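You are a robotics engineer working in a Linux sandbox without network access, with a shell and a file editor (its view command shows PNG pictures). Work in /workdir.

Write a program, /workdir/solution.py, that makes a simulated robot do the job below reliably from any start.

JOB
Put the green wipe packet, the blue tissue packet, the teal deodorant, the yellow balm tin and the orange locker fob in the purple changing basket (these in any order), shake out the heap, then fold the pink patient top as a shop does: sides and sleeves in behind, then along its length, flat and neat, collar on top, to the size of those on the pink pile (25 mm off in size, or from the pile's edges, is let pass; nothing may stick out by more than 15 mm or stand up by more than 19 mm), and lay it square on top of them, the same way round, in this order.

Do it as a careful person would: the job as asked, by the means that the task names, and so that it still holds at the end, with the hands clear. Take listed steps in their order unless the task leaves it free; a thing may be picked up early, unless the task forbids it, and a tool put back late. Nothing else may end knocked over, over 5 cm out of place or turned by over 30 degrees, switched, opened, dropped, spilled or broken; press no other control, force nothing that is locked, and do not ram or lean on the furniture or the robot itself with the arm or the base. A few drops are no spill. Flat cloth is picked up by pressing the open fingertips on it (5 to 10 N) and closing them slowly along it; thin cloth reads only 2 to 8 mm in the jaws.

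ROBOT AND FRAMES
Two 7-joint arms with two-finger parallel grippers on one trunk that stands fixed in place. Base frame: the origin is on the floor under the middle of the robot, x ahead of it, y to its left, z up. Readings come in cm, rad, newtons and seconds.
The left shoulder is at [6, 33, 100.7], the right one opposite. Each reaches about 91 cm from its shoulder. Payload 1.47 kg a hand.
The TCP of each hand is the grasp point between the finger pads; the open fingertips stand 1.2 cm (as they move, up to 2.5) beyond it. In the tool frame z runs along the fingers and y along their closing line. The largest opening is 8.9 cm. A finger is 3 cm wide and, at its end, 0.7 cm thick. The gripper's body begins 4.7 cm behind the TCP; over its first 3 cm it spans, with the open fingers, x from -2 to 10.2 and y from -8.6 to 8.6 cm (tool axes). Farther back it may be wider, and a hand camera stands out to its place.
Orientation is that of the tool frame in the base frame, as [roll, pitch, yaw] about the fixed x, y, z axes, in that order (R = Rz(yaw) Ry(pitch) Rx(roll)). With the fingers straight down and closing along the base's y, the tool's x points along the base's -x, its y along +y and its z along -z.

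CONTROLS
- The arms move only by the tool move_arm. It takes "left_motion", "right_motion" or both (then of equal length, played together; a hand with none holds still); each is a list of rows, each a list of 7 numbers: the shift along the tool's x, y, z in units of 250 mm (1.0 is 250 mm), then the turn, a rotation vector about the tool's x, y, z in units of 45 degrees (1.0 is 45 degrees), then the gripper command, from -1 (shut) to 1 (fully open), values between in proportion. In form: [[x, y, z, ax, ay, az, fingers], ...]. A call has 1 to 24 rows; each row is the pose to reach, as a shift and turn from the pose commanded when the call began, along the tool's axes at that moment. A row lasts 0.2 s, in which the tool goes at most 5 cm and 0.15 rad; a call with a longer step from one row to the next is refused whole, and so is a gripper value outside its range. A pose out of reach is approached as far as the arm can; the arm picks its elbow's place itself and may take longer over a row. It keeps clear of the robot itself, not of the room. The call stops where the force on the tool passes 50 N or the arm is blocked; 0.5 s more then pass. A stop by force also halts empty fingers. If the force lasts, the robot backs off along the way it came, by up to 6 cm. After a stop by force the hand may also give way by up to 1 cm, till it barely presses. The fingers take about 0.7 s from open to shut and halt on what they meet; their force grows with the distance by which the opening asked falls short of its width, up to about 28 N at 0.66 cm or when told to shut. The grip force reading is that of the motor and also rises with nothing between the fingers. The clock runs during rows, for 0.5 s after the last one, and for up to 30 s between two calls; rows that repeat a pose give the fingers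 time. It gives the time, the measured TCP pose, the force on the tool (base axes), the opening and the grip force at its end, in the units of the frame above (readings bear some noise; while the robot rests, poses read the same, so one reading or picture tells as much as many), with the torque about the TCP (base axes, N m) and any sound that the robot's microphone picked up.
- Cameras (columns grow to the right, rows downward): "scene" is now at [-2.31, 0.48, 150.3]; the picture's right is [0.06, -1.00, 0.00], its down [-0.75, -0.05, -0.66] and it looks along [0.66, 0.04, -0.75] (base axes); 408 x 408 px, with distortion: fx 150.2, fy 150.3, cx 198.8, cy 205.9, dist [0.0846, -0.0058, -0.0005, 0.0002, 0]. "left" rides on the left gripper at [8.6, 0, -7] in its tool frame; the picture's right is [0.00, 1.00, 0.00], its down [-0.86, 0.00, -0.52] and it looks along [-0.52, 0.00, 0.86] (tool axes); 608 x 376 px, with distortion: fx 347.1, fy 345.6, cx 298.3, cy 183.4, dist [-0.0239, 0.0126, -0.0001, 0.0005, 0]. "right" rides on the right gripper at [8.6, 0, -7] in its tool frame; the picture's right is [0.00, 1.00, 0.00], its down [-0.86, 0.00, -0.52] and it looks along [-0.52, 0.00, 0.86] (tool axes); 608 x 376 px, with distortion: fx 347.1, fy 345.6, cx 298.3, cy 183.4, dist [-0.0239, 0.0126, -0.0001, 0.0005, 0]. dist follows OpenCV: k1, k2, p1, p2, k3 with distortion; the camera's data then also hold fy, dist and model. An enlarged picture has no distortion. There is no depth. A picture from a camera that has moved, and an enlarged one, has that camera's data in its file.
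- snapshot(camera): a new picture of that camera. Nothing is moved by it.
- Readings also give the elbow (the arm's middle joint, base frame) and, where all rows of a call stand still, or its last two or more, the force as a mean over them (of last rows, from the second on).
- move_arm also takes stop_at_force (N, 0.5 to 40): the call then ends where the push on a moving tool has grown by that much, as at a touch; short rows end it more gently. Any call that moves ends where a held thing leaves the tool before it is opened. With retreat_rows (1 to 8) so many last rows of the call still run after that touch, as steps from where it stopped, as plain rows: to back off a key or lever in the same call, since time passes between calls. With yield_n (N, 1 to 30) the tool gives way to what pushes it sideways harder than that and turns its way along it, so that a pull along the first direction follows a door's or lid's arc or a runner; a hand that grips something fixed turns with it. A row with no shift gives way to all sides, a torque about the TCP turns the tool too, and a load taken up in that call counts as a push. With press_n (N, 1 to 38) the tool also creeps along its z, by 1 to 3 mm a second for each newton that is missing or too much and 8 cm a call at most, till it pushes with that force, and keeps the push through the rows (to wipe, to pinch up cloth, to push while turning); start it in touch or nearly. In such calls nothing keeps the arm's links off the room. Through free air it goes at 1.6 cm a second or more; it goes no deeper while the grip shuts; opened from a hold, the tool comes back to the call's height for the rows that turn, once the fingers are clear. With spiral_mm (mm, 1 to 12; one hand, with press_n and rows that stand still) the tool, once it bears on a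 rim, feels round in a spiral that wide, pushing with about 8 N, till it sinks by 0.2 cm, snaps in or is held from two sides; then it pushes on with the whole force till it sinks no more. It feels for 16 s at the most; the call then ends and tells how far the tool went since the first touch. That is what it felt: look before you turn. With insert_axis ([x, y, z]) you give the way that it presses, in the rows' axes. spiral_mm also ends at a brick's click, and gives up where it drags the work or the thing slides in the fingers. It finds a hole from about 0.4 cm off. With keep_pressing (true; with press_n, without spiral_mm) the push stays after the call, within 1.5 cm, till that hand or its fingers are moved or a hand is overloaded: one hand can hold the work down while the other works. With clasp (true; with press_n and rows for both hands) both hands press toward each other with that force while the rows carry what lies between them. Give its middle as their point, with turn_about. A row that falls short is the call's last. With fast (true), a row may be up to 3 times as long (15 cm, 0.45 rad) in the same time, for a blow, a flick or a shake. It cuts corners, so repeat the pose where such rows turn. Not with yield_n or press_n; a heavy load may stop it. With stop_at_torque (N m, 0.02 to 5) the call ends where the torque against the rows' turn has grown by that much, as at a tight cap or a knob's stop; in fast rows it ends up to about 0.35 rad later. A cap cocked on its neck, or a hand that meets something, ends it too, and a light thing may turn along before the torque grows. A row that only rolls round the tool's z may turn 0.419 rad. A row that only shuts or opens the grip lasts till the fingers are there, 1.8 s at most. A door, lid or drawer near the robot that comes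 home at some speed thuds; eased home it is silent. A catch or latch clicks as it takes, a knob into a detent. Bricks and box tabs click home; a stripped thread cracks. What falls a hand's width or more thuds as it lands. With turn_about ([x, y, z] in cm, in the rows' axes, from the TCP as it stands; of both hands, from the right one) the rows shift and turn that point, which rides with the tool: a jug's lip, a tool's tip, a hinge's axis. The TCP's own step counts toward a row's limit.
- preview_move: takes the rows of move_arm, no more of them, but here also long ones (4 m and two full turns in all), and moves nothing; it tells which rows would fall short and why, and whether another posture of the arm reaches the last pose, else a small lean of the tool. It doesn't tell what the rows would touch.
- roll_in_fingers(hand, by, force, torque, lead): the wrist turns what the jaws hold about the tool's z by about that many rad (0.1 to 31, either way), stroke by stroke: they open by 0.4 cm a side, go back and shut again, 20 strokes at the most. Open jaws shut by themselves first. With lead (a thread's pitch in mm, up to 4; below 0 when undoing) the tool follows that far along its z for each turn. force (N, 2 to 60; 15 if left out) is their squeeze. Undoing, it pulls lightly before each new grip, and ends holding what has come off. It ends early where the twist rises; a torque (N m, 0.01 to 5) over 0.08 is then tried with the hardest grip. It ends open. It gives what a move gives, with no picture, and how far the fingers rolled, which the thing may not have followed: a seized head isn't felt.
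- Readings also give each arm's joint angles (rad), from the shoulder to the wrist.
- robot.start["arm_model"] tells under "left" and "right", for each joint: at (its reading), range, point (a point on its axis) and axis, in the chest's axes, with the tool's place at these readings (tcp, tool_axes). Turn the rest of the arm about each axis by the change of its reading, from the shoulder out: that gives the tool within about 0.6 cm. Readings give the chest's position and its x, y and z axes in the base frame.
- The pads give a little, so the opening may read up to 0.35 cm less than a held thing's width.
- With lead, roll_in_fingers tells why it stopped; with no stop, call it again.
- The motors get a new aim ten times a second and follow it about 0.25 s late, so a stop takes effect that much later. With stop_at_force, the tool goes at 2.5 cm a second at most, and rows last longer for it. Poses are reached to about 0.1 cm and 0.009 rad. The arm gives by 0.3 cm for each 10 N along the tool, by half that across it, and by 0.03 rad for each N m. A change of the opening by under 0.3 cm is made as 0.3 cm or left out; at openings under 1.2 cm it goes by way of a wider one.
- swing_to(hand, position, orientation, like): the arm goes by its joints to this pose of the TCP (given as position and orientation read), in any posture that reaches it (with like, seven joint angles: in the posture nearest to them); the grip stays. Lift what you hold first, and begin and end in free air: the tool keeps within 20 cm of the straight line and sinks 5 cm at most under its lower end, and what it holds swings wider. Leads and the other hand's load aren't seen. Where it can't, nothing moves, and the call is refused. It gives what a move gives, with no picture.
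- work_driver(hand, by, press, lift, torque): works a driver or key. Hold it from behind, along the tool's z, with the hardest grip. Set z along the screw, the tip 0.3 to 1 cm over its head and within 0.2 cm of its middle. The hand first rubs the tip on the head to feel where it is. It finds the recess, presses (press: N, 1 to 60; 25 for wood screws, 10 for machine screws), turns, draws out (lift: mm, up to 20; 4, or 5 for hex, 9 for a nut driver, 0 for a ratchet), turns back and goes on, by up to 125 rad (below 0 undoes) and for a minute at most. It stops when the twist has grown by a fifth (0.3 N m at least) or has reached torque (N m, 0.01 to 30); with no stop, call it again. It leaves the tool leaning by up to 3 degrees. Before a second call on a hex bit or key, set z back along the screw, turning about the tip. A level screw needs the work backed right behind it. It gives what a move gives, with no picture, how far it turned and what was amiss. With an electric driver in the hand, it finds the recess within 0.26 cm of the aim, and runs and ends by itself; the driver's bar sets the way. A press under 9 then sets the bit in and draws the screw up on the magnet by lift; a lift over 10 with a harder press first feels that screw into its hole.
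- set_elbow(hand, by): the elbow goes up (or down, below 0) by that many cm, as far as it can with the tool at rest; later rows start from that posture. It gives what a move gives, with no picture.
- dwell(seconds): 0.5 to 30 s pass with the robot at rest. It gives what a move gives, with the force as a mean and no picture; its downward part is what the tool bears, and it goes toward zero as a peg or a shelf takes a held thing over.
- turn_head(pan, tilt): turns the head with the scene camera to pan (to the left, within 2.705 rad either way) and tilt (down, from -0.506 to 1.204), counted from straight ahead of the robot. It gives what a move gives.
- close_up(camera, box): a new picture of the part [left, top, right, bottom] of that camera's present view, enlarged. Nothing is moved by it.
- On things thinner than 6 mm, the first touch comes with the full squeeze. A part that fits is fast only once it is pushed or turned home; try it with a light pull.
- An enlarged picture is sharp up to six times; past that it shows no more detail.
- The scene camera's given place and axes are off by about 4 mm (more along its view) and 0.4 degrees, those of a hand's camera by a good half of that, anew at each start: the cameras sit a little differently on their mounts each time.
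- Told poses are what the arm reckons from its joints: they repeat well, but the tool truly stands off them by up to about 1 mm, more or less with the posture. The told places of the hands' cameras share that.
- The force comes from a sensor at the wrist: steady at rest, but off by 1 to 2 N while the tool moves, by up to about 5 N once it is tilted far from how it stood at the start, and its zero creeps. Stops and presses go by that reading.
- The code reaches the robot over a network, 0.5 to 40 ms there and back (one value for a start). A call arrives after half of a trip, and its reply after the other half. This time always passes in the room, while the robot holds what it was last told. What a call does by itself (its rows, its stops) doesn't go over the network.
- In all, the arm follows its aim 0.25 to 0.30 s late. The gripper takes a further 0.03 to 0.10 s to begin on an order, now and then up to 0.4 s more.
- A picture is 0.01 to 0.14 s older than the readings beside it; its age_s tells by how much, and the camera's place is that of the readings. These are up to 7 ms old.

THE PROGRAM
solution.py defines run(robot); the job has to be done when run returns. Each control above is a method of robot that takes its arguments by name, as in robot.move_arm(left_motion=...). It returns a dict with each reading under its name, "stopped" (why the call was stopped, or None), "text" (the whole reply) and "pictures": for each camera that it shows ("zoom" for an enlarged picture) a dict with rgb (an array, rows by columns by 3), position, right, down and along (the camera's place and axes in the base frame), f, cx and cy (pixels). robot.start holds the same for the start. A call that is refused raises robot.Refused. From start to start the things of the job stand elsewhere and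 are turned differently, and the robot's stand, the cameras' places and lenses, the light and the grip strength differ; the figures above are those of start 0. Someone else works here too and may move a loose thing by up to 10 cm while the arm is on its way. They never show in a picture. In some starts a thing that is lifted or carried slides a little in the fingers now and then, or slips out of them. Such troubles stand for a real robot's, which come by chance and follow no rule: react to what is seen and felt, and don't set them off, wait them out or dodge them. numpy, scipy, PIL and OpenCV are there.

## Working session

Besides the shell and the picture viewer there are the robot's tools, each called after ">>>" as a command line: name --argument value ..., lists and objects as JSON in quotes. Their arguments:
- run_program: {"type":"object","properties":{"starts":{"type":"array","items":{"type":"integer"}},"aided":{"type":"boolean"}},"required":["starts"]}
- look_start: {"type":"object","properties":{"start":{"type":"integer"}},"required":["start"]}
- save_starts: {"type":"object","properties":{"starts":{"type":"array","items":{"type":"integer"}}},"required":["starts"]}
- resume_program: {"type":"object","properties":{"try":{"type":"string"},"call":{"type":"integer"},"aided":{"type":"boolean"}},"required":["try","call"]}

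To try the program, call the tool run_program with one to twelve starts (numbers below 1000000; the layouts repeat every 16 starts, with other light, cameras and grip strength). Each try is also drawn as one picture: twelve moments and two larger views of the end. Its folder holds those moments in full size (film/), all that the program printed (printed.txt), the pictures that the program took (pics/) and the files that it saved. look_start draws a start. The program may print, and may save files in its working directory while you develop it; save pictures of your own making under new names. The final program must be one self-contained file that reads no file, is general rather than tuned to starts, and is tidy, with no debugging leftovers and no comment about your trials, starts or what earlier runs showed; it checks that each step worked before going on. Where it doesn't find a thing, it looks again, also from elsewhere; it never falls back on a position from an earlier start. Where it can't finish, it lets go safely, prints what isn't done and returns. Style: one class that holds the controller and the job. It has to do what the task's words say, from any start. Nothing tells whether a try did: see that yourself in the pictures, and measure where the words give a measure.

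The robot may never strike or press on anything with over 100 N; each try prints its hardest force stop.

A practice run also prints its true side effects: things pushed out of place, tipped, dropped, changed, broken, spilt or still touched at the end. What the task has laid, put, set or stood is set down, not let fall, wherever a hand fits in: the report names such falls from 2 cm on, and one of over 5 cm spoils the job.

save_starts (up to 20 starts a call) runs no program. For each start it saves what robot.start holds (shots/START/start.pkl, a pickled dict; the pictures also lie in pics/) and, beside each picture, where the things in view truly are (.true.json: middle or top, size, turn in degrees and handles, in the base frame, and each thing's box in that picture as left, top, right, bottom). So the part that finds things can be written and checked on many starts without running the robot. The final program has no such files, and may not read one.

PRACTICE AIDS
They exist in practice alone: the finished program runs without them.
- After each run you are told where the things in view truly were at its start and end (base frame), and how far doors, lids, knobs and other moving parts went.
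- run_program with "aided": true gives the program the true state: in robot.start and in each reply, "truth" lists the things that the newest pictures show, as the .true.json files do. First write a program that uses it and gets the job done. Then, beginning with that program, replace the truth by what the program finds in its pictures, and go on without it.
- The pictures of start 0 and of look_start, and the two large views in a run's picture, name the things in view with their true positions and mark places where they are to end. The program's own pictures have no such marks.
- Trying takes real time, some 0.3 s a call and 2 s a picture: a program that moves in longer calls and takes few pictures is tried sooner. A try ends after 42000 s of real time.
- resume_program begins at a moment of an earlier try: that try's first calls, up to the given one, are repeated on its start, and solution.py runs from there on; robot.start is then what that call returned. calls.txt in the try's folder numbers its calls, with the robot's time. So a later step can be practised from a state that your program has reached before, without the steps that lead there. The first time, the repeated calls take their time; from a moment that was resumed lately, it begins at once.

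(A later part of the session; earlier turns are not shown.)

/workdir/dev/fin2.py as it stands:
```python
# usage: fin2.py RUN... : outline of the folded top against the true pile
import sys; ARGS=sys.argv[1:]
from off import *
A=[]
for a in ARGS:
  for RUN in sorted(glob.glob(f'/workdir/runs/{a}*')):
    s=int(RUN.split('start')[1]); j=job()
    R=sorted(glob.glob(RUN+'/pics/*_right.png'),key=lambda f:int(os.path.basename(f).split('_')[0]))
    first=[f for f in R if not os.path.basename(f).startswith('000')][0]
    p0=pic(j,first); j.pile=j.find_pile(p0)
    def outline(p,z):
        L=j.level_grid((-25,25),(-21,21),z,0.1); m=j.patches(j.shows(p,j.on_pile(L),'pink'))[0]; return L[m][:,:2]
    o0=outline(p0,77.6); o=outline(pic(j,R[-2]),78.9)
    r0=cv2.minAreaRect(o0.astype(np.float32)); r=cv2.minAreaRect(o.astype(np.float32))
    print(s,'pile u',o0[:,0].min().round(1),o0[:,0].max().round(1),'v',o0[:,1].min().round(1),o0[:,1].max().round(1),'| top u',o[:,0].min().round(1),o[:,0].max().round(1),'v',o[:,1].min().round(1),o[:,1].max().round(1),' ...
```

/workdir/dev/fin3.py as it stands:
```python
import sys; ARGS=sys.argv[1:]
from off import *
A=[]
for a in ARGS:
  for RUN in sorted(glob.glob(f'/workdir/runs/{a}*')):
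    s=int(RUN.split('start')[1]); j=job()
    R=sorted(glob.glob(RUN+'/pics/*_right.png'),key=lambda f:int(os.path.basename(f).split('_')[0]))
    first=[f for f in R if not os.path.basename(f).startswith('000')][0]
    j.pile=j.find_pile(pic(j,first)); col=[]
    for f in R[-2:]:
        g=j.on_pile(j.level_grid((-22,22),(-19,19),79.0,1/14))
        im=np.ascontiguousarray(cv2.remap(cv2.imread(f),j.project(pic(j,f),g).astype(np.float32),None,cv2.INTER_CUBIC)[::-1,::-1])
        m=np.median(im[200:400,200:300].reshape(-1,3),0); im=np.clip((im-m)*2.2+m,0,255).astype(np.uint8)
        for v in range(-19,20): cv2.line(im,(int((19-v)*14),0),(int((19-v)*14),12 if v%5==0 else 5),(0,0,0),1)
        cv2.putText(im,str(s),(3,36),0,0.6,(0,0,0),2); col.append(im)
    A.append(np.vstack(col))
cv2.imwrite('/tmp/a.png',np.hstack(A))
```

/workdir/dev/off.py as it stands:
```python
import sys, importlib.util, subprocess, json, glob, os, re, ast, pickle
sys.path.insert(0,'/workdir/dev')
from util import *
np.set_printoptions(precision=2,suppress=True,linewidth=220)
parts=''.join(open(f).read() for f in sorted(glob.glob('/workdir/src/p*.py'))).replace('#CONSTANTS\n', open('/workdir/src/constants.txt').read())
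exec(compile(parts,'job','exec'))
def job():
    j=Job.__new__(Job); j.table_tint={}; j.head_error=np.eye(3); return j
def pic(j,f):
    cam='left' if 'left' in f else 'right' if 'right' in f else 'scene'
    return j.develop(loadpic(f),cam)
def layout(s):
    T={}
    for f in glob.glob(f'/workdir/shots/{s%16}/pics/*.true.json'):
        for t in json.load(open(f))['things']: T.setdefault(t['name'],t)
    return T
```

>>> run_program --starts '[812,813,814,815,816,817,818,819,820,821]' --aided false

```text
start 812: the program ran to its end; ended at 425 s after 223 calls; force stops 0; side effects: none; picture: runs/034_start812/film.png
truly, at the start (base frame, cm): green wipe packet middle [57.3, 32.1, 75.4], turned 0.0 degrees; cubicle basket top [65.9, 52.0, 74.4], turned -114.0 degrees; blue tissue packet middle [57.3, 24.6, 75.5], turned 0.0 degrees; teal deodorant middle [57.2, 17.6, 77.5], turned -90.0 degrees; yellow balm tin middle [57.2, 11.2, 75.5], turned -90.0 degrees; orange locker fob middle [57.2, 4.8, 75.2], turned -90.0 degrees; pink patient top middle [80.2, 14.3, 78.4], its own corners (two of the hem, then the upper outer ends) [[70.8, 13.4, 74.4], [81.2, 16.1, 74.2], [72.1, 1.7, 75.2], [73.3, 20.2, 74.1]], the middle of its top edge [91.1, 11.1, 74.5], 12% lying open; toiletries tray middle [57.2, 18.6, 74.4], turned -90.0 degrees
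truly, at the end (base frame, cm): green wipe packet middle [66.8, 47.2, 75.4], turned -24.0 degrees; cubicle basket top [65.9, 52.0, 74.4], turned -114.0 degrees; blue tissue packet middle [70.2, 55.1, 75.5], turned -23.0 degrees; teal deodorant middle [64.4, 59.2, 77.5], turned -114.0 degrees; yellow balm tin middle [60.1, 48.9, 75.5], turned -114.0 degrees; orange locker fob middle [62.1, 53.7, 75.2], turned -113.0 degrees; pink patient top middle [72.8, -29.1, 79.4], its own corners (two of the hem, then the upper outer ends) [[89.0, -24.2, 78.8], [84.7, -38.8, 79.6], [82.2, -29.5, 79.5], [81.0, -28.8, 78.8]], the middle of its top edge [89.7, -35.2, 78.5], 30% lying open; purple changing basket middle [65.9, 52.0, 76.5], turned -114.0 degrees

start 813: the program ran to its end; ended at 403 s after 218 calls; force stops 0; side effects: none; picture: runs/034_start813/film.png
truly, at the start (base frame, cm): green wipe packet middle [58.2, 31.4, 75.4], turned -6.0 degrees; cubicle basket top [62.3, 52.8, 74.4], turned -101.0 degrees; blue tissue packet middle [57.4, 24.0, 75.5], turned -6.0 degrees; teal deodorant middle [56.6, 17.0, 77.5], turned -96.0 degrees; yellow balm tin middle [55.9, 10.6, 75.5], turned -96.0 degrees; orange locker fob middle [55.3, 4.3, 75.2], turned -96.0 degrees; pink patient top middle [80.2, 14.3, 78.4], its own corners (two of the hem, then the upper outer ends) [[70.8, 13.4, 74.4], [81.2, 16.1, 74.2], [72.1, 1.7, 75.2], [73.3, 20.2, 74.1]], the middle of its top edge [91.1, 11.1, 74.5], 12% lying open; toiletries tray middle [56.7, 18.0, 74.4], turned -96.0 degrees
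truly, at the end (base frame, cm): green wipe packet middle [64.3, 48.0, 75.4], turned -11.0 degrees; cubicle basket top [62.3, 52.8, 74.4], turned -101.0 degrees; blue tissue packet middle [66.0, 56.6, 75.5], turned -11.0 degrees; teal deodorant middle [58.9, 59.3, 77.5], turned -107.0 degrees; yellow balm tin middle [57.3, 48.2, 75.5], turned -108.0 degrees; orange locker fob middle [58.3, 53.2, 75.2], turned -101.0 degrees; pink patient top middle [74.0, -28.9, 79.6], its own corners (two of the hem, then the upper outer ends) [[87.6, -23.6, 78.8], [90.1, -38.2, 79.2], [82.0, -25.9, 79.6], [82.3, -29.3, 78.8]], the middle of its top edge [91.9, -28.1, 78.5], 28% lying open; purple changing basket middle [62.3, 52.8, 76.5], turned -101.0 degrees

start 814: the program ran to its end; ended at 470 s after 243 calls; force stops 0; side effects: none; picture: runs/034_start814/film.png
truly, at the start (base frame, cm): green wipe packet middle [57.9, 41.5, 75.4], turned -3.0 degrees; cubicle basket top [63.6, 62.0, 74.4], turned -95.0 degrees; blue tissue packet middle [57.5, 34.1, 75.5], turned -3.0 degrees; teal deodorant middle [57.1, 27.1, 77.5], turned -93.0 degrees; yellow balm tin middle [56.8, 20.7, 75.5], turned -93.0 degrees; orange locker fob middle [56.4, 14.3, 75.2], turned -93.0 degrees; pink patient top middle [81.8, 19.8, 78.4], its own corners (two of the hem, then the upper outer ends) [[91.2, 20.6, 74.4], [80.8, 17.9, 74.2], [89.9, 32.3, 75.2], [88.7, 13.8, 74.1]], the middle of its top edge [70.9, 22.9, 74.5], 12% lying open; toiletries tray middle [57.2, 28.1, 74.4], turned -93.0 degrees
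truly, at the end (base frame, cm): green wipe packet middle [66.1, 57.8, 75.4], turned -5.0 degrees; cubicle basket top [63.6, 62.0, 74.4], turned -95.0 degrees; blue tissue packet middle [66.7, 66.5, 75.5], turned -5.0 degrees; teal deodorant middle [59.6, 68.4, 77.5], turned -102.0 degrees; yellow balm tin middle [59.1, 57.2, 75.5], turned -98.0 degrees; orange locker fob middle [59.6, 62.4, 75.2], turned -95.0 degrees; pink patient top middle [74.0, -17.4, 79.5], its own corners (two of the hem, then the upper outer ends) [[86.9, -8.3, 78.8], [90.4, -21.7, 79.0], [81.5, -12.3, 79.4], [83.4, -19.3, 79.5]], the middle of its top edge [91.7, -15.4, 78.5], 28% lying open; purple changing basket middle [63.6, 62.0, 76.5], turned -95.0 degrees

start 815: the program ran to its end; ended at 1181 s after 564 calls; force stops 0; side effects: none; picture: runs/034_start815/film.png
truly, at the start (base frame, cm): green wipe packet middle [56.2, 37.9, 75.4], turned -1.0 degrees; cubicle basket top [64.9, 58.5, 74.4], turned -81.0 degrees; blue tissue packet middle [56.1, 30.4, 75.5], turned -1.0 degrees; teal deodorant middle [56.0, 23.4, 77.5], turned -91.0 degrees; yellow balm tin middle [55.9, 17.0, 75.5], turned -91.0 degrees; orange locker fob middle [55.8, 10.6, 75.2], turned -91.0 degrees; pink patient top middle [81.8, 14.8, 78.4], its own corners (two of the hem, then the upper outer ends) [[91.2, 15.6, 74.4], [80.8, 12.9, 74.2], [89.9, 27.3, 75.2], [88.7, 8.8, 74.1]], the middle of its top edge [70.9, 17.9, 74.5], 12% lying open; toiletries tray middle [56.0, 24.4, 74.4], turned -91.0 degrees
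truly, at the end (base frame, cm): green wipe packet middle [68.5, 54.7, 75.4], turned 9.0 degrees; cubicle basket top [64.9, 58.5, 74.4], turned -81.0 degrees; blue tissue packet middle [67.2, 63.3, 75.5], turned 9.0 degrees; teal deodorant middle [59.8, 63.3, 77.5], turned -83.0 degrees; yellow balm tin middle [61.7, 52.4, 75.5], turned -82.0 degrees; orange locker fob middle [61.1, 57.7, 75.2], turned -81.0 degrees; pink patient top middle [72.1, -23.6, 79.3], its own corners (two of the hem, then the upper outer ends) [[86.5, -17.8, 78.9], [87.7, -28.9, 78.8], [83.0, -23.6, 79.2], [79.9, -25.2, 79.9]], the middle of its top edge [89.7, -23.9, 78.5], 30% lying open; purple changing basket middle [64.9, 58.5, 76.5], turned -81.0 degrees
truly, parts that move: disinfectant spray trigger turns from 0 (shut) to 22 (open) degrees: -0 at the start, -0 to -0 on the way, -0 at the end
Mishap after 171 s: the top is not in the fingers.
Mishap after 467 s: the top does not lie square on the pile.
Mishap after 792 s: the top does not lie square on the pile.

start 816: the program ran to its end; ended at 418 s after 225 calls; force stops 0; side effects: none; picture: runs/034_start816/film.png
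truly, at the start (base frame, cm): green wipe packet middle [56.7, 31.9, 75.4], turned -4.0 degrees; cubicle basket top [66.6, 53.0, 74.4], turned -111.0 degrees; blue tissue packet middle [56.2, 24.5, 75.5], turned -4.0 degrees; teal deodorant middle [55.7, 17.5, 77.5], turned -94.0 degrees; yellow balm tin middle [55.3, 11.1, 75.5], turned -94.0 degrees; orange locker fob middle [54.8, 4.7, 75.2], turned -94.0 degrees; pink patient top middle [80.2, 14.3, 78.4], its own corners (two of the hem, then the upper outer ends) [[70.8, 13.4, 74.4], [81.2, 16.1, 74.2], [72.1, 1.7, 75.2], [73.3, 20.2, 74.1]], the middle of its top edge [91.1, 11.1, 74.5], 12% lying open; toiletries tray middle [55.8, 18.5, 74.4], turned -94.0 degrees
truly, at the end (base frame, cm): green wipe packet middle [67.9, 47.8, 75.4], turned -21.0 degrees; cubicle basket top [66.6, 53.0, 74.4], turned -111.0 degrees; blue tissue packet middle [71.1, 55.9, 75.5], turned -21.0 degrees; teal deodorant middle [64.4, 59.8, 77.5], turned -115.0 degrees; yellow balm tin middle [60.8, 49.2, 75.5], turned -110.0 degrees; orange locker fob middle [63.0, 54.2, 75.2], turned -111.0 degrees; pink patient top middle [70.7, -31.0, 79.8], its own corners (two of the hem, then the upper outer ends) [[82.6, -27.7, 79.0], [82.1, -38.3, 79.1], [79.2, -29.2, 81.1], [78.6, -32.7, 78.9]], the middle of its top edge [90.5, -32.7, 78.5], 29% lying open; purple changing basket middle [66.6, 53.0, 76.5], turned -111.0 degrees

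start 817: the program ran to its end; ended at 854 s after 419 calls; force stops 0; side effects: none; picture: runs/034_start817/film.png
truly, at the start (base frame, cm): green wipe packet middle [55.1, 42.6, 75.4], turned 0.0 degrees; cubicle basket top [64.2, 63.2, 74.4], turned -84.0 degrees; blue tissue packet middle [55.1, 35.1, 75.5], turned 0.0 degrees; teal deodorant middle [55.0, 28.1, 77.5], turned -90.0 degrees; yellow balm tin middle [55.0, 21.7, 75.5], turned -90.0 degrees; orange locker fob middle [54.9, 15.3, 75.2], turned -90.0 degrees; pink patient top middle [81.8, 19.8, 78.4], its own corners (two of the hem, then the upper outer ends) [[91.2, 20.6, 74.4], [80.8, 17.9, 74.2], [89.9, 32.3, 75.2], [88.7, 13.8, 74.1]], the middle of its top edge [70.9, 22.9, 74.5], 12% lying open; toiletries tray middle [55.0, 29.1, 74.4], turned -90.0 degrees; folded pink top middle [72.1, -18.6, 77.3], turned -81.0 degrees; folded pink top middle [72.8, -19.0, 75.4], turned -84.0 degrees
truly, at the end (base frame, cm): green wipe packet middle [67.5, 59.3, 75.4], turned 6.0 degrees; cubicle basket top [64.2, 63.2, 74.4], turned -84.0 degrees; blue tissue packet middle [66.5, 67.9, 75.5], turned 6.0 degrees; teal deodorant middle [59.2, 68.7, 77.5], turned -84.0 degrees; yellow balm tin middle [60.8, 57.5, 75.5], turned -81.0 degrees; orange locker fob middle [60.2, 62.7, 75.2], turned -84.0 degrees; pink patient top middle [71.5, -18.7, 79.5], its own corners (two of the hem, then the upper outer ends) [[84.9, -5.8, 78.8], [86.2, -25.4, 79.1], [80.5, -18.2, 80.3], [80.1, -12.1, 79.5]], the middle of its top edge [88.8, -16.7, 78.5], 29% lying open; purple changing basket middle [64.2, 63.2, 76.5], turned -84.0 degrees
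Mishap after 422 s: the sides are not folded in neatly.

start 818: the program ran to its end; ended at 399 s after 217 calls; force stops 0; side effects: none; picture: runs/034_start818/film.png
truly, at the start (base frame, cm): green wipe packet middle [55.7, 38.7, 75.4], turned 2.0 degrees; cubicle basket top [62.0, 57.6, 74.4], turned -96.0 degrees; blue tissue packet middle [56.0, 31.2, 75.5], turned 2.0 degrees; teal deodorant middle [56.3, 24.2, 77.5], turned -88.0 degrees; yellow balm tin middle [56.6, 17.8, 75.5], turned -88.0 degrees; orange locker fob middle [56.8, 11.4, 75.2], turned -88.0 degrees; pink patient top middle [80.2, 19.3, 78.4], its own corners (two of the hem, then the upper outer ends) [[70.8, 18.4, 74.4], [81.2, 21.1, 74.2], [72.1, 6.7, 75.2], [73.3, 25.2, 74.1]], the middle of its top edge [91.1, 16.1, 74.5], 12% lying open; folded pink top middle [70.3, -24.7, 77.3], turned -88.0 degrees; folded pink top middle [70.9, -25.2, 75.4], turned -90.0 degrees; toiletries tray middle [56.3, 25.2, 74.4], turned -88.0 degrees; linen tray middle [71.1, -25.1, 74.4], turned -89.0 degrees
truly, at the end (base frame, cm): green wipe packet middle [64.6, 53.1, 75.4], turned -6.0 degrees; cubicle basket top [62.0, 57.6, 74.4], turned -96.0 degrees; blue tissue packet middle [65.6, 61.7, 75.5], turned -7.0 degrees; teal deodorant middle [58.1, 64.2, 77.5], turned -95.0 degrees; yellow balm tin middle [57.3, 52.9, 75.5], turned -94.0 degrees; orange locker fob middle [58.2, 58.1, 75.2], turned -96.0 degrees; pink patient top middle [69.0, -24.9, 79.6], its own corners (two of the hem, then the upper outer ends) [[83.8, -17.4, 79.5], [84.1, -31.9, 78.8], [78.2, -25.1, 79.8], [77.3, -23.4, 78.9]], the middle of its top edge [87.2, -25.4, 78.5], 28% lying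 open; purple changing basket middle [62.0, 57.6, 76.5], turned -96.0 degrees

start 819: the program ran to its end; ended at 403 s after 221 calls; force stops 0; side effects: none; picture: runs/034_start819/film.png
truly, at the start (base frame, cm): green wipe packet middle [56.9, 38.1, 75.4], turned 1.0 degrees; cubicle basket top [57.5, 54.8, 74.4], turned -90.0 degrees; blue tissue packet middle [57.0, 30.6, 75.5], turned 1.0 degrees; teal deodorant middle [57.1, 23.6, 77.5], turned -89.0 degrees; yellow balm tin middle [57.3, 17.2, 75.5], turned -89.0 degrees; orange locker fob middle [57.4, 10.8, 75.2], turned -89.0 degrees; pink patient top middle [80.2, 19.3, 78.4], its own corners (two of the hem, then the upper outer ends) [[70.8, 18.4, 74.4], [81.2, 21.1, 74.2], [72.1, 6.7, 75.2], [73.3, 25.2, 74.1]], the middle of its top edge [91.1, 16.1, 74.5], 12% lying open; toiletries tray middle [57.1, 24.6, 74.4], turned -89.0 degrees; purple changing basket middle [57.5, 54.8, 76.5], turned -90.0 degrees
truly, at the end (base frame, cm): green wipe packet middle [60.5, 50.5, 75.4], turned 0.0 degrees; cubicle basket top [57.5, 54.8, 74.4], turned -90.0 degrees; blue tissue packet middle [60.7, 59.4, 75.5], turned 0.0 degrees; teal deodorant middle [53.3, 60.5, 77.5], turned -89.0 degrees; yellow balm tin middle [53.7, 49.4, 75.5], turned -89.0 degrees; orange locker fob middle [53.7, 54.8, 75.2], turned -90.0 degrees; pink patient top middle [70.5, -22.6, 79.7], its own corners (two of the hem, then the upper outer ends) [[84.3, -20.5, 78.6], [84.4, -32.1, 78.9], [78.9, -21.3, 80.2], [77.8, -23.7, 79.2]], the middle of its top edge [89.5, -24.4, 78.5], 29% lying open; purple changing basket middle [57.5, 54.8, 76.5], turned -90.0 degrees

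start 820: the program ran to its end; ended at 626 s after 306 calls; force stops 0; side effects: none; picture: runs/034_start820/film.png
truly, at the start (base frame, cm): green wipe packet middle [60.1, 36.7, 75.4], turned -9.0 degrees; cubicle basket top [66.9, 54.1, 74.4], turned -93.0 degrees; blue tissue packet middle [58.9, 29.3, 75.5], turned -9.0 degrees; teal deodorant middle [57.8, 22.4, 77.5], turned -99.0 degrees; yellow balm tin middle [56.8, 16.1, 75.5], turned -99.0 degrees; orange locker fob middle [55.9, 9.8, 75.2], turned -99.0 degrees; pink patient top middle [81.8, 14.8, 78.4], its own corners (two of the hem, then the upper outer ends) [[91.2, 15.6, 74.4], [80.8, 12.9, 74.2], [89.9, 27.3, 75.2], [88.7, 8.8, 74.1]], the middle of its top edge [70.9, 17.9, 74.5], 12% lying open; toiletries tray middle [58.0, 23.4, 74.4], turned -99.0 degrees
truly, at the end (base frame, cm): green wipe packet middle [69.4, 49.8, 75.4], turned -3.0 degrees; cubicle basket top [66.9, 54.1, 74.4], turned -93.0 degrees; blue tissue packet middle [69.7, 58.5, 75.5], turned -3.0 degrees; teal deodorant middle [62.6, 60.1, 77.5], turned -103.0 degrees; yellow balm tin middle [62.4, 49.1, 75.5], turned -102.0 degrees; orange locker fob middle [62.9, 54.2, 75.2], turned -93.0 degrees; pink patient top middle [71.9, -25.0, 79.5], its own corners (two of the hem, then the upper outer ends) [[88.0, -17.6, 78.7], [86.4, -30.8, 80.2], [81.5, -23.7, 79.1], [81.3, -24.8, 78.8]], the middle of its top edge [89.3, -24.1, 78.5], 29% lying open; purple changing basket middle [66.9, 54.1, 76.5], turned -93.0 degrees

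start 821: the program ran to its end; ended at 406 s after 217 calls; force stops 0; side effects: none; picture: runs/034_start821/film.png
truly, at the start (base frame, cm): green wipe packet middle [55.2, 32.8, 75.4], turned 1.0 degrees; blue tissue packet middle [55.3, 25.3, 75.5], turned 1.0 degrees; teal deodorant middle [55.5, 18.3, 77.5], turned -89.0 degrees; yellow balm tin middle [55.6, 11.9, 75.5], turned -89.0 degrees; orange locker fob middle [55.7, 5.5, 75.2], turned -89.0 degrees; pink patient top middle [80.2, 14.3, 78.4], its own corners (two of the hem, then the upper outer ends) [[70.8, 13.4, 74.4], [81.2, 16.1, 74.2], [72.1, 1.7, 75.2], [73.3, 20.2, 74.1]], the middle of its top edge [91.1, 11.1, 74.5], 12% lying open; toiletries tray middle [55.4, 19.3, 74.4], turned -89.0 degrees
truly, at the end (base frame, cm): green wipe packet middle [72.1, 46.1, 75.4], turned -9.0 degrees; cubicle basket top [69.9, 50.6, 74.4], turned -100.0 degrees; blue tissue packet middle [73.5, 54.7, 75.5], turned -9.0 degrees; teal deodorant middle [66.5, 57.2, 77.5], turned -98.0 degrees; yellow balm tin middle [65.1, 46.1, 75.5], turned -98.0 degrees; orange locker fob middle [65.8, 51.2, 75.2], turned -99.0 degrees; pink patient top middle [74.5, -28.4, 79.5], its own corners (two of the hem, then the upper outer ends) [[91.5, -22.6, 79.0], [89.0, -38.5, 79.1], [81.8, -27.0, 80.4], [80.5, -27.1, 79.0]], the middle of its top edge [91.8, -30.9, 78.5], 28% lying open; purple changing basket middle [69.9, 50.6, 76.5], turned -100.0 degrees
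truly, parts that move: disinfectant spray trigger turns from 0 (shut) to 22 (open) degrees: -0 at the start, -0 to -0 on the way, -0 at the end
```

```bash
cd /workdir/dev && python3 fin.py 034 && python3 fin2.py 034 && python3 fin4.py 034 && cp /tmp/a.png /tmp/all.png && python3 fin3.py 034_start812 034_start813 034_start814 && cp /tmp/a.png /tmp/a1.png && python3 fin3.py 034_start815 034_start816 034_start817 && cp /tmp/a.png /tmp/a2.png && python3 fin3.py 034_start818 034_start819 034_start820 034_start821 && cp /tmp/a.png /tmp/a3.png; ls ../runs/034_start815/pics | grep png | tail -n +32 | tr '\n' ' '
```

```text
034_start812 pile [ 73.76 -28.94] -9.4 misfit 0.41 ['259_right.png', '261_right.png']
    812 med 1.7 p90 2.5 p99 2.8
034_start813 pile [ 74.57 -29.35] 5.7 misfit 0.53 ['252_right.png', '254_right.png']
    813 med 1.3 p90 2.0 p99 2.3
034_start814 pile [ 74.98 -18.28] 8.9 misfit 0.51 ['280_right.png', '282_right.png']
    814 med 1.7 p90 2.6 p99 2.9
034_start815 pile [ 72.83 -23.34] 4.0 misfit 0.44 ['617_right.png', '619_right.png']
    815 med 1.7 p90 2.5 p99 2.8
034_start816 pile [ 74.48 -31.91] -1.6 misfit 0.34 ['261_right.png', '263_right.png']
    816 med 2.6 p90 3.5 p99 4.3
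034_start817 pile [ 71.94 -18.77] 8.8 misfit 0.55 ['468_right.png', '470_right.png']
    817 med 1.4 p90 2.2 p99 2.6
034_start818 pile [ 70.47 -24.65] 1.7 misfit 0.36 ['252_right.png', '254_right.png']
    818 med 2.0 p90 2.8 p99 3.2
034_start819 pile [ 71.25 -23.25] -3.0 misfit 0.38 ['256_right.png', '258_right.png']
    819 med 1.9 p90 2.9 p99 3.4
034_start820 pile [ 72.39 -25.48] 4.4 misfit 0.45 ['348_right.png', '350_right.png']
    820 med 1.6 p90 2.5 p99 3.5
034_start821 pile [ 75.38 -28.68] -3.8 misfit 0.4 ['252_right.png', '254_right.png']
    821 med 2.0 p90 2.9 p99 3.4
812 pile u -18.1 17.5 v -14.3 14.2 | top u -18.8 19.1 v -16.8 14.7 size [37.9 31.5] minrect [30.7 37.3] cam [-0.7 -0. ] 130.3
813 pile u -18.0 17.5 v -14.2 14.1 | top u -17.7 19.1 v -15.3 14.7 size [36.8 30. ] minrect [30.  36.7] cam [-0.5 -0. ] 129.9
814 pile u -18.0 17.5 v -14.2 14.2 | top u -17.6 19.1 v -13.8 15.8 size [36.7 29.6] minrect [29.7 36.5] cam [-0.6  0. ] 130.0
815 pile u -18.1 17.5 v -14.2 14.2 | top u -18.2 19.0 v -15.7 15.0 size [37.2 30.7] minrect [30.7 37.2] cam [-0.5 -0.1] 129.9
816 pile u -18.2 17.6 v -14.3 14.3 | top u -19.7 18.5 v -14.8 15.6 size [38.2 30.4] minrect [30.4 38.1] cam [-0.7  0.1] 130.1
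817 pile u -18.0 17.4 v -14.2 14.1 | top u -18.3 18.8 v -15.4 14.6 size [37.1 30. ] minrect [29.5 36.8] cam [-0.5 -0.1] 130.2
818 pile u -18.2 17.6 v -14.3 14.3 | top u -18.5 18.8 v -14.7 14.2 size [37.3 28.9] minrect [28.8 37.2] cam [-0.6 -0.1] 129.9
819 pile u -18.2 17.6 v -14.3 14.3 | top u -18.2 19.7 v -14.4 14.6 size [37.9 29. ] minrect [28.8 37.7] cam [-0.5  0.1] 130.1
820 pile u -18.0 17.6 v -14.2 14.2 | top u -18.1 18.7 v -14.7 15.6 size [36.8 30.3] minrect [30.3 36.7] cam [-0.5  0.1] 130.1
821 pile u -18.2 17.5 v -14.3 14.2 | top u -17.7 18.9 v -15.9 14.4 size [36.6 30.3] minrect [30.3 36.4] cam [-0.5  0.1] 130.0
812 left [14.3 14.2 13.9 13.7 13.5 13.5 13.8] right [-13.4 -13.7 -14.7 -15.6 -16.1 -16.8 -16.9] | width 31.4 over pile 2.7 bulge(pile frame) [0.5 1.4] bulge(own) [1.3 0.5]
813 left [14.  14.2 14.1 14.3 14.3 14.7 14.9] right [-13.2 -13.1 -13.6 -14.  -14.3 -14.4 -14.9] | width 29.8 over pile 0.6 bulge(pile frame) [0.6 0.9] bulge(own) [0.9 0.7]
814 left [13.9 14.1 14.3 14.9 15.2 15.2 15.8] right [-13.2 -13.1 -13.3 -13.4 -13.7 -13.9 -14.1] | width 29.9 over pile 1.5 bulge(pile frame) [1.  0.7] bulge(own) [0.8 0.9]
815 left [14.  14.1 14.  13.9 14.  13.9 14.7] right [-13.2 -14.  -14.7 -15.1 -15.3 -15.8 -15.2] | width 30.7 over pile 1.6 bulge(pile frame) [0.6 0.8] bulge(own) [1.3 0.5]
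816 left [13.6 14.1 14.8 15.1 14.7 14.1 13.9] right [-13.4 -13.5 -13.7 -14.8 -15.  -15.  -14.6] | width 30.1 over pile 0.8 bulge(pile frame) [0.6 0.4] bulge(own) [0.7 0.5]
817 left [14.1 14.  13.9 14.1 14.2 13.8 14. ] right [-13.2 -13.7 -14.3 -14.5 -14.8 -15.1 -15.5] | width 29.7 over pile 1.2 bulge(pile frame) [0.2 1. ] bulge(own) [0.5 0.4]
818 left [13.9 13.8 13.9 13.7 13.8 13.5 14.1] right [-13.6 -13.7 -13.9 -14.2 -14.5 -14.6 -14.9] | width 29.0 over pile 0.6 bulge(pile frame) [0.3 0.7] bulge(own) [0.7 0.3]
819 left [14.1 14.5 14.3 14.3 14.5 14.4 14.3] right [-13.5 -13.3 -13.4 -13.6 -14.3 -14.5 -14.4] | width 29.2 over pile 0.3 bulge(pile frame) [0.3 1. ] bulge(own) [0.3 0.5]
820 left [13.6 13.8 14.1 15.  15.5 15.7 15.6] right [-13.6 -13.5 -13.9 -14.2 -14.5 -14.6 -15. ] | width 30.7 over pile 1.4 bulge(pile frame) [0.7 0.8] bulge(own) [0.7 1. ]
821 left [13.7 13.6 13.7 13.7 13.7 13.4 14.1] right [-13.5 -13.8 -14.3 -14.8 -15.2 -15.3 -15.4] | width 29.5 over pile 1.1 bulge(pile frame) [0.4 0.6] bulge(own) [0.9 0.2]
101_left.png 104_zoom.png 105_zoom.png 107_right.png 111_left.png 114_zoom.png 115_zoom.png 122_zoom.png 132_zoom.png 133_zoom.png 141_zoom.png 144_zoom.png 153_zoom.png 156_zoom.png 167_zoom.png 173_zoom.png 183_zoom.png 188_zoom.png 191_right.png 199_left.png 208_zoom.png 215_left.png 228_zoom.png 230_zoom.png 235_left.png 245_zoom.png 250_zoom.png 273_right.png 275_right.png 277_zoom.png 286_zoom.png 288_zoom.png 297_zoom.png 299_zoom.png 312_zoom.png 315_zoom.png 330_zoom.png 334_zoom.png 344_zoom.png 348_zoom.png 351_right.png 359_left.png 369_zoom.png 375_left.png 388_zoom.png 390_zoom.png 394_left.png 404_zoom.png 409_zoom.png 431_right.png 433_right.png 435_zoom.png 444_zoom.png 446_zoom.png 454_zoom.png 456_zoom.png 467_zoom.png 470_zoom.png 478_zoom.png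 484_zoom.png 486_zoom.png 500_zoom.png 503_zoom.png 518_zoom.png 522_zoom.png 531_zoom.png 535_zoom.png 539_right.png 546_left.png 555_zoom.png 561_left.png 575_zoom.png 577_zoom.png 581_left.png 590_zoom.png 596_zoom.png 617_right.png 619_right.png 
```

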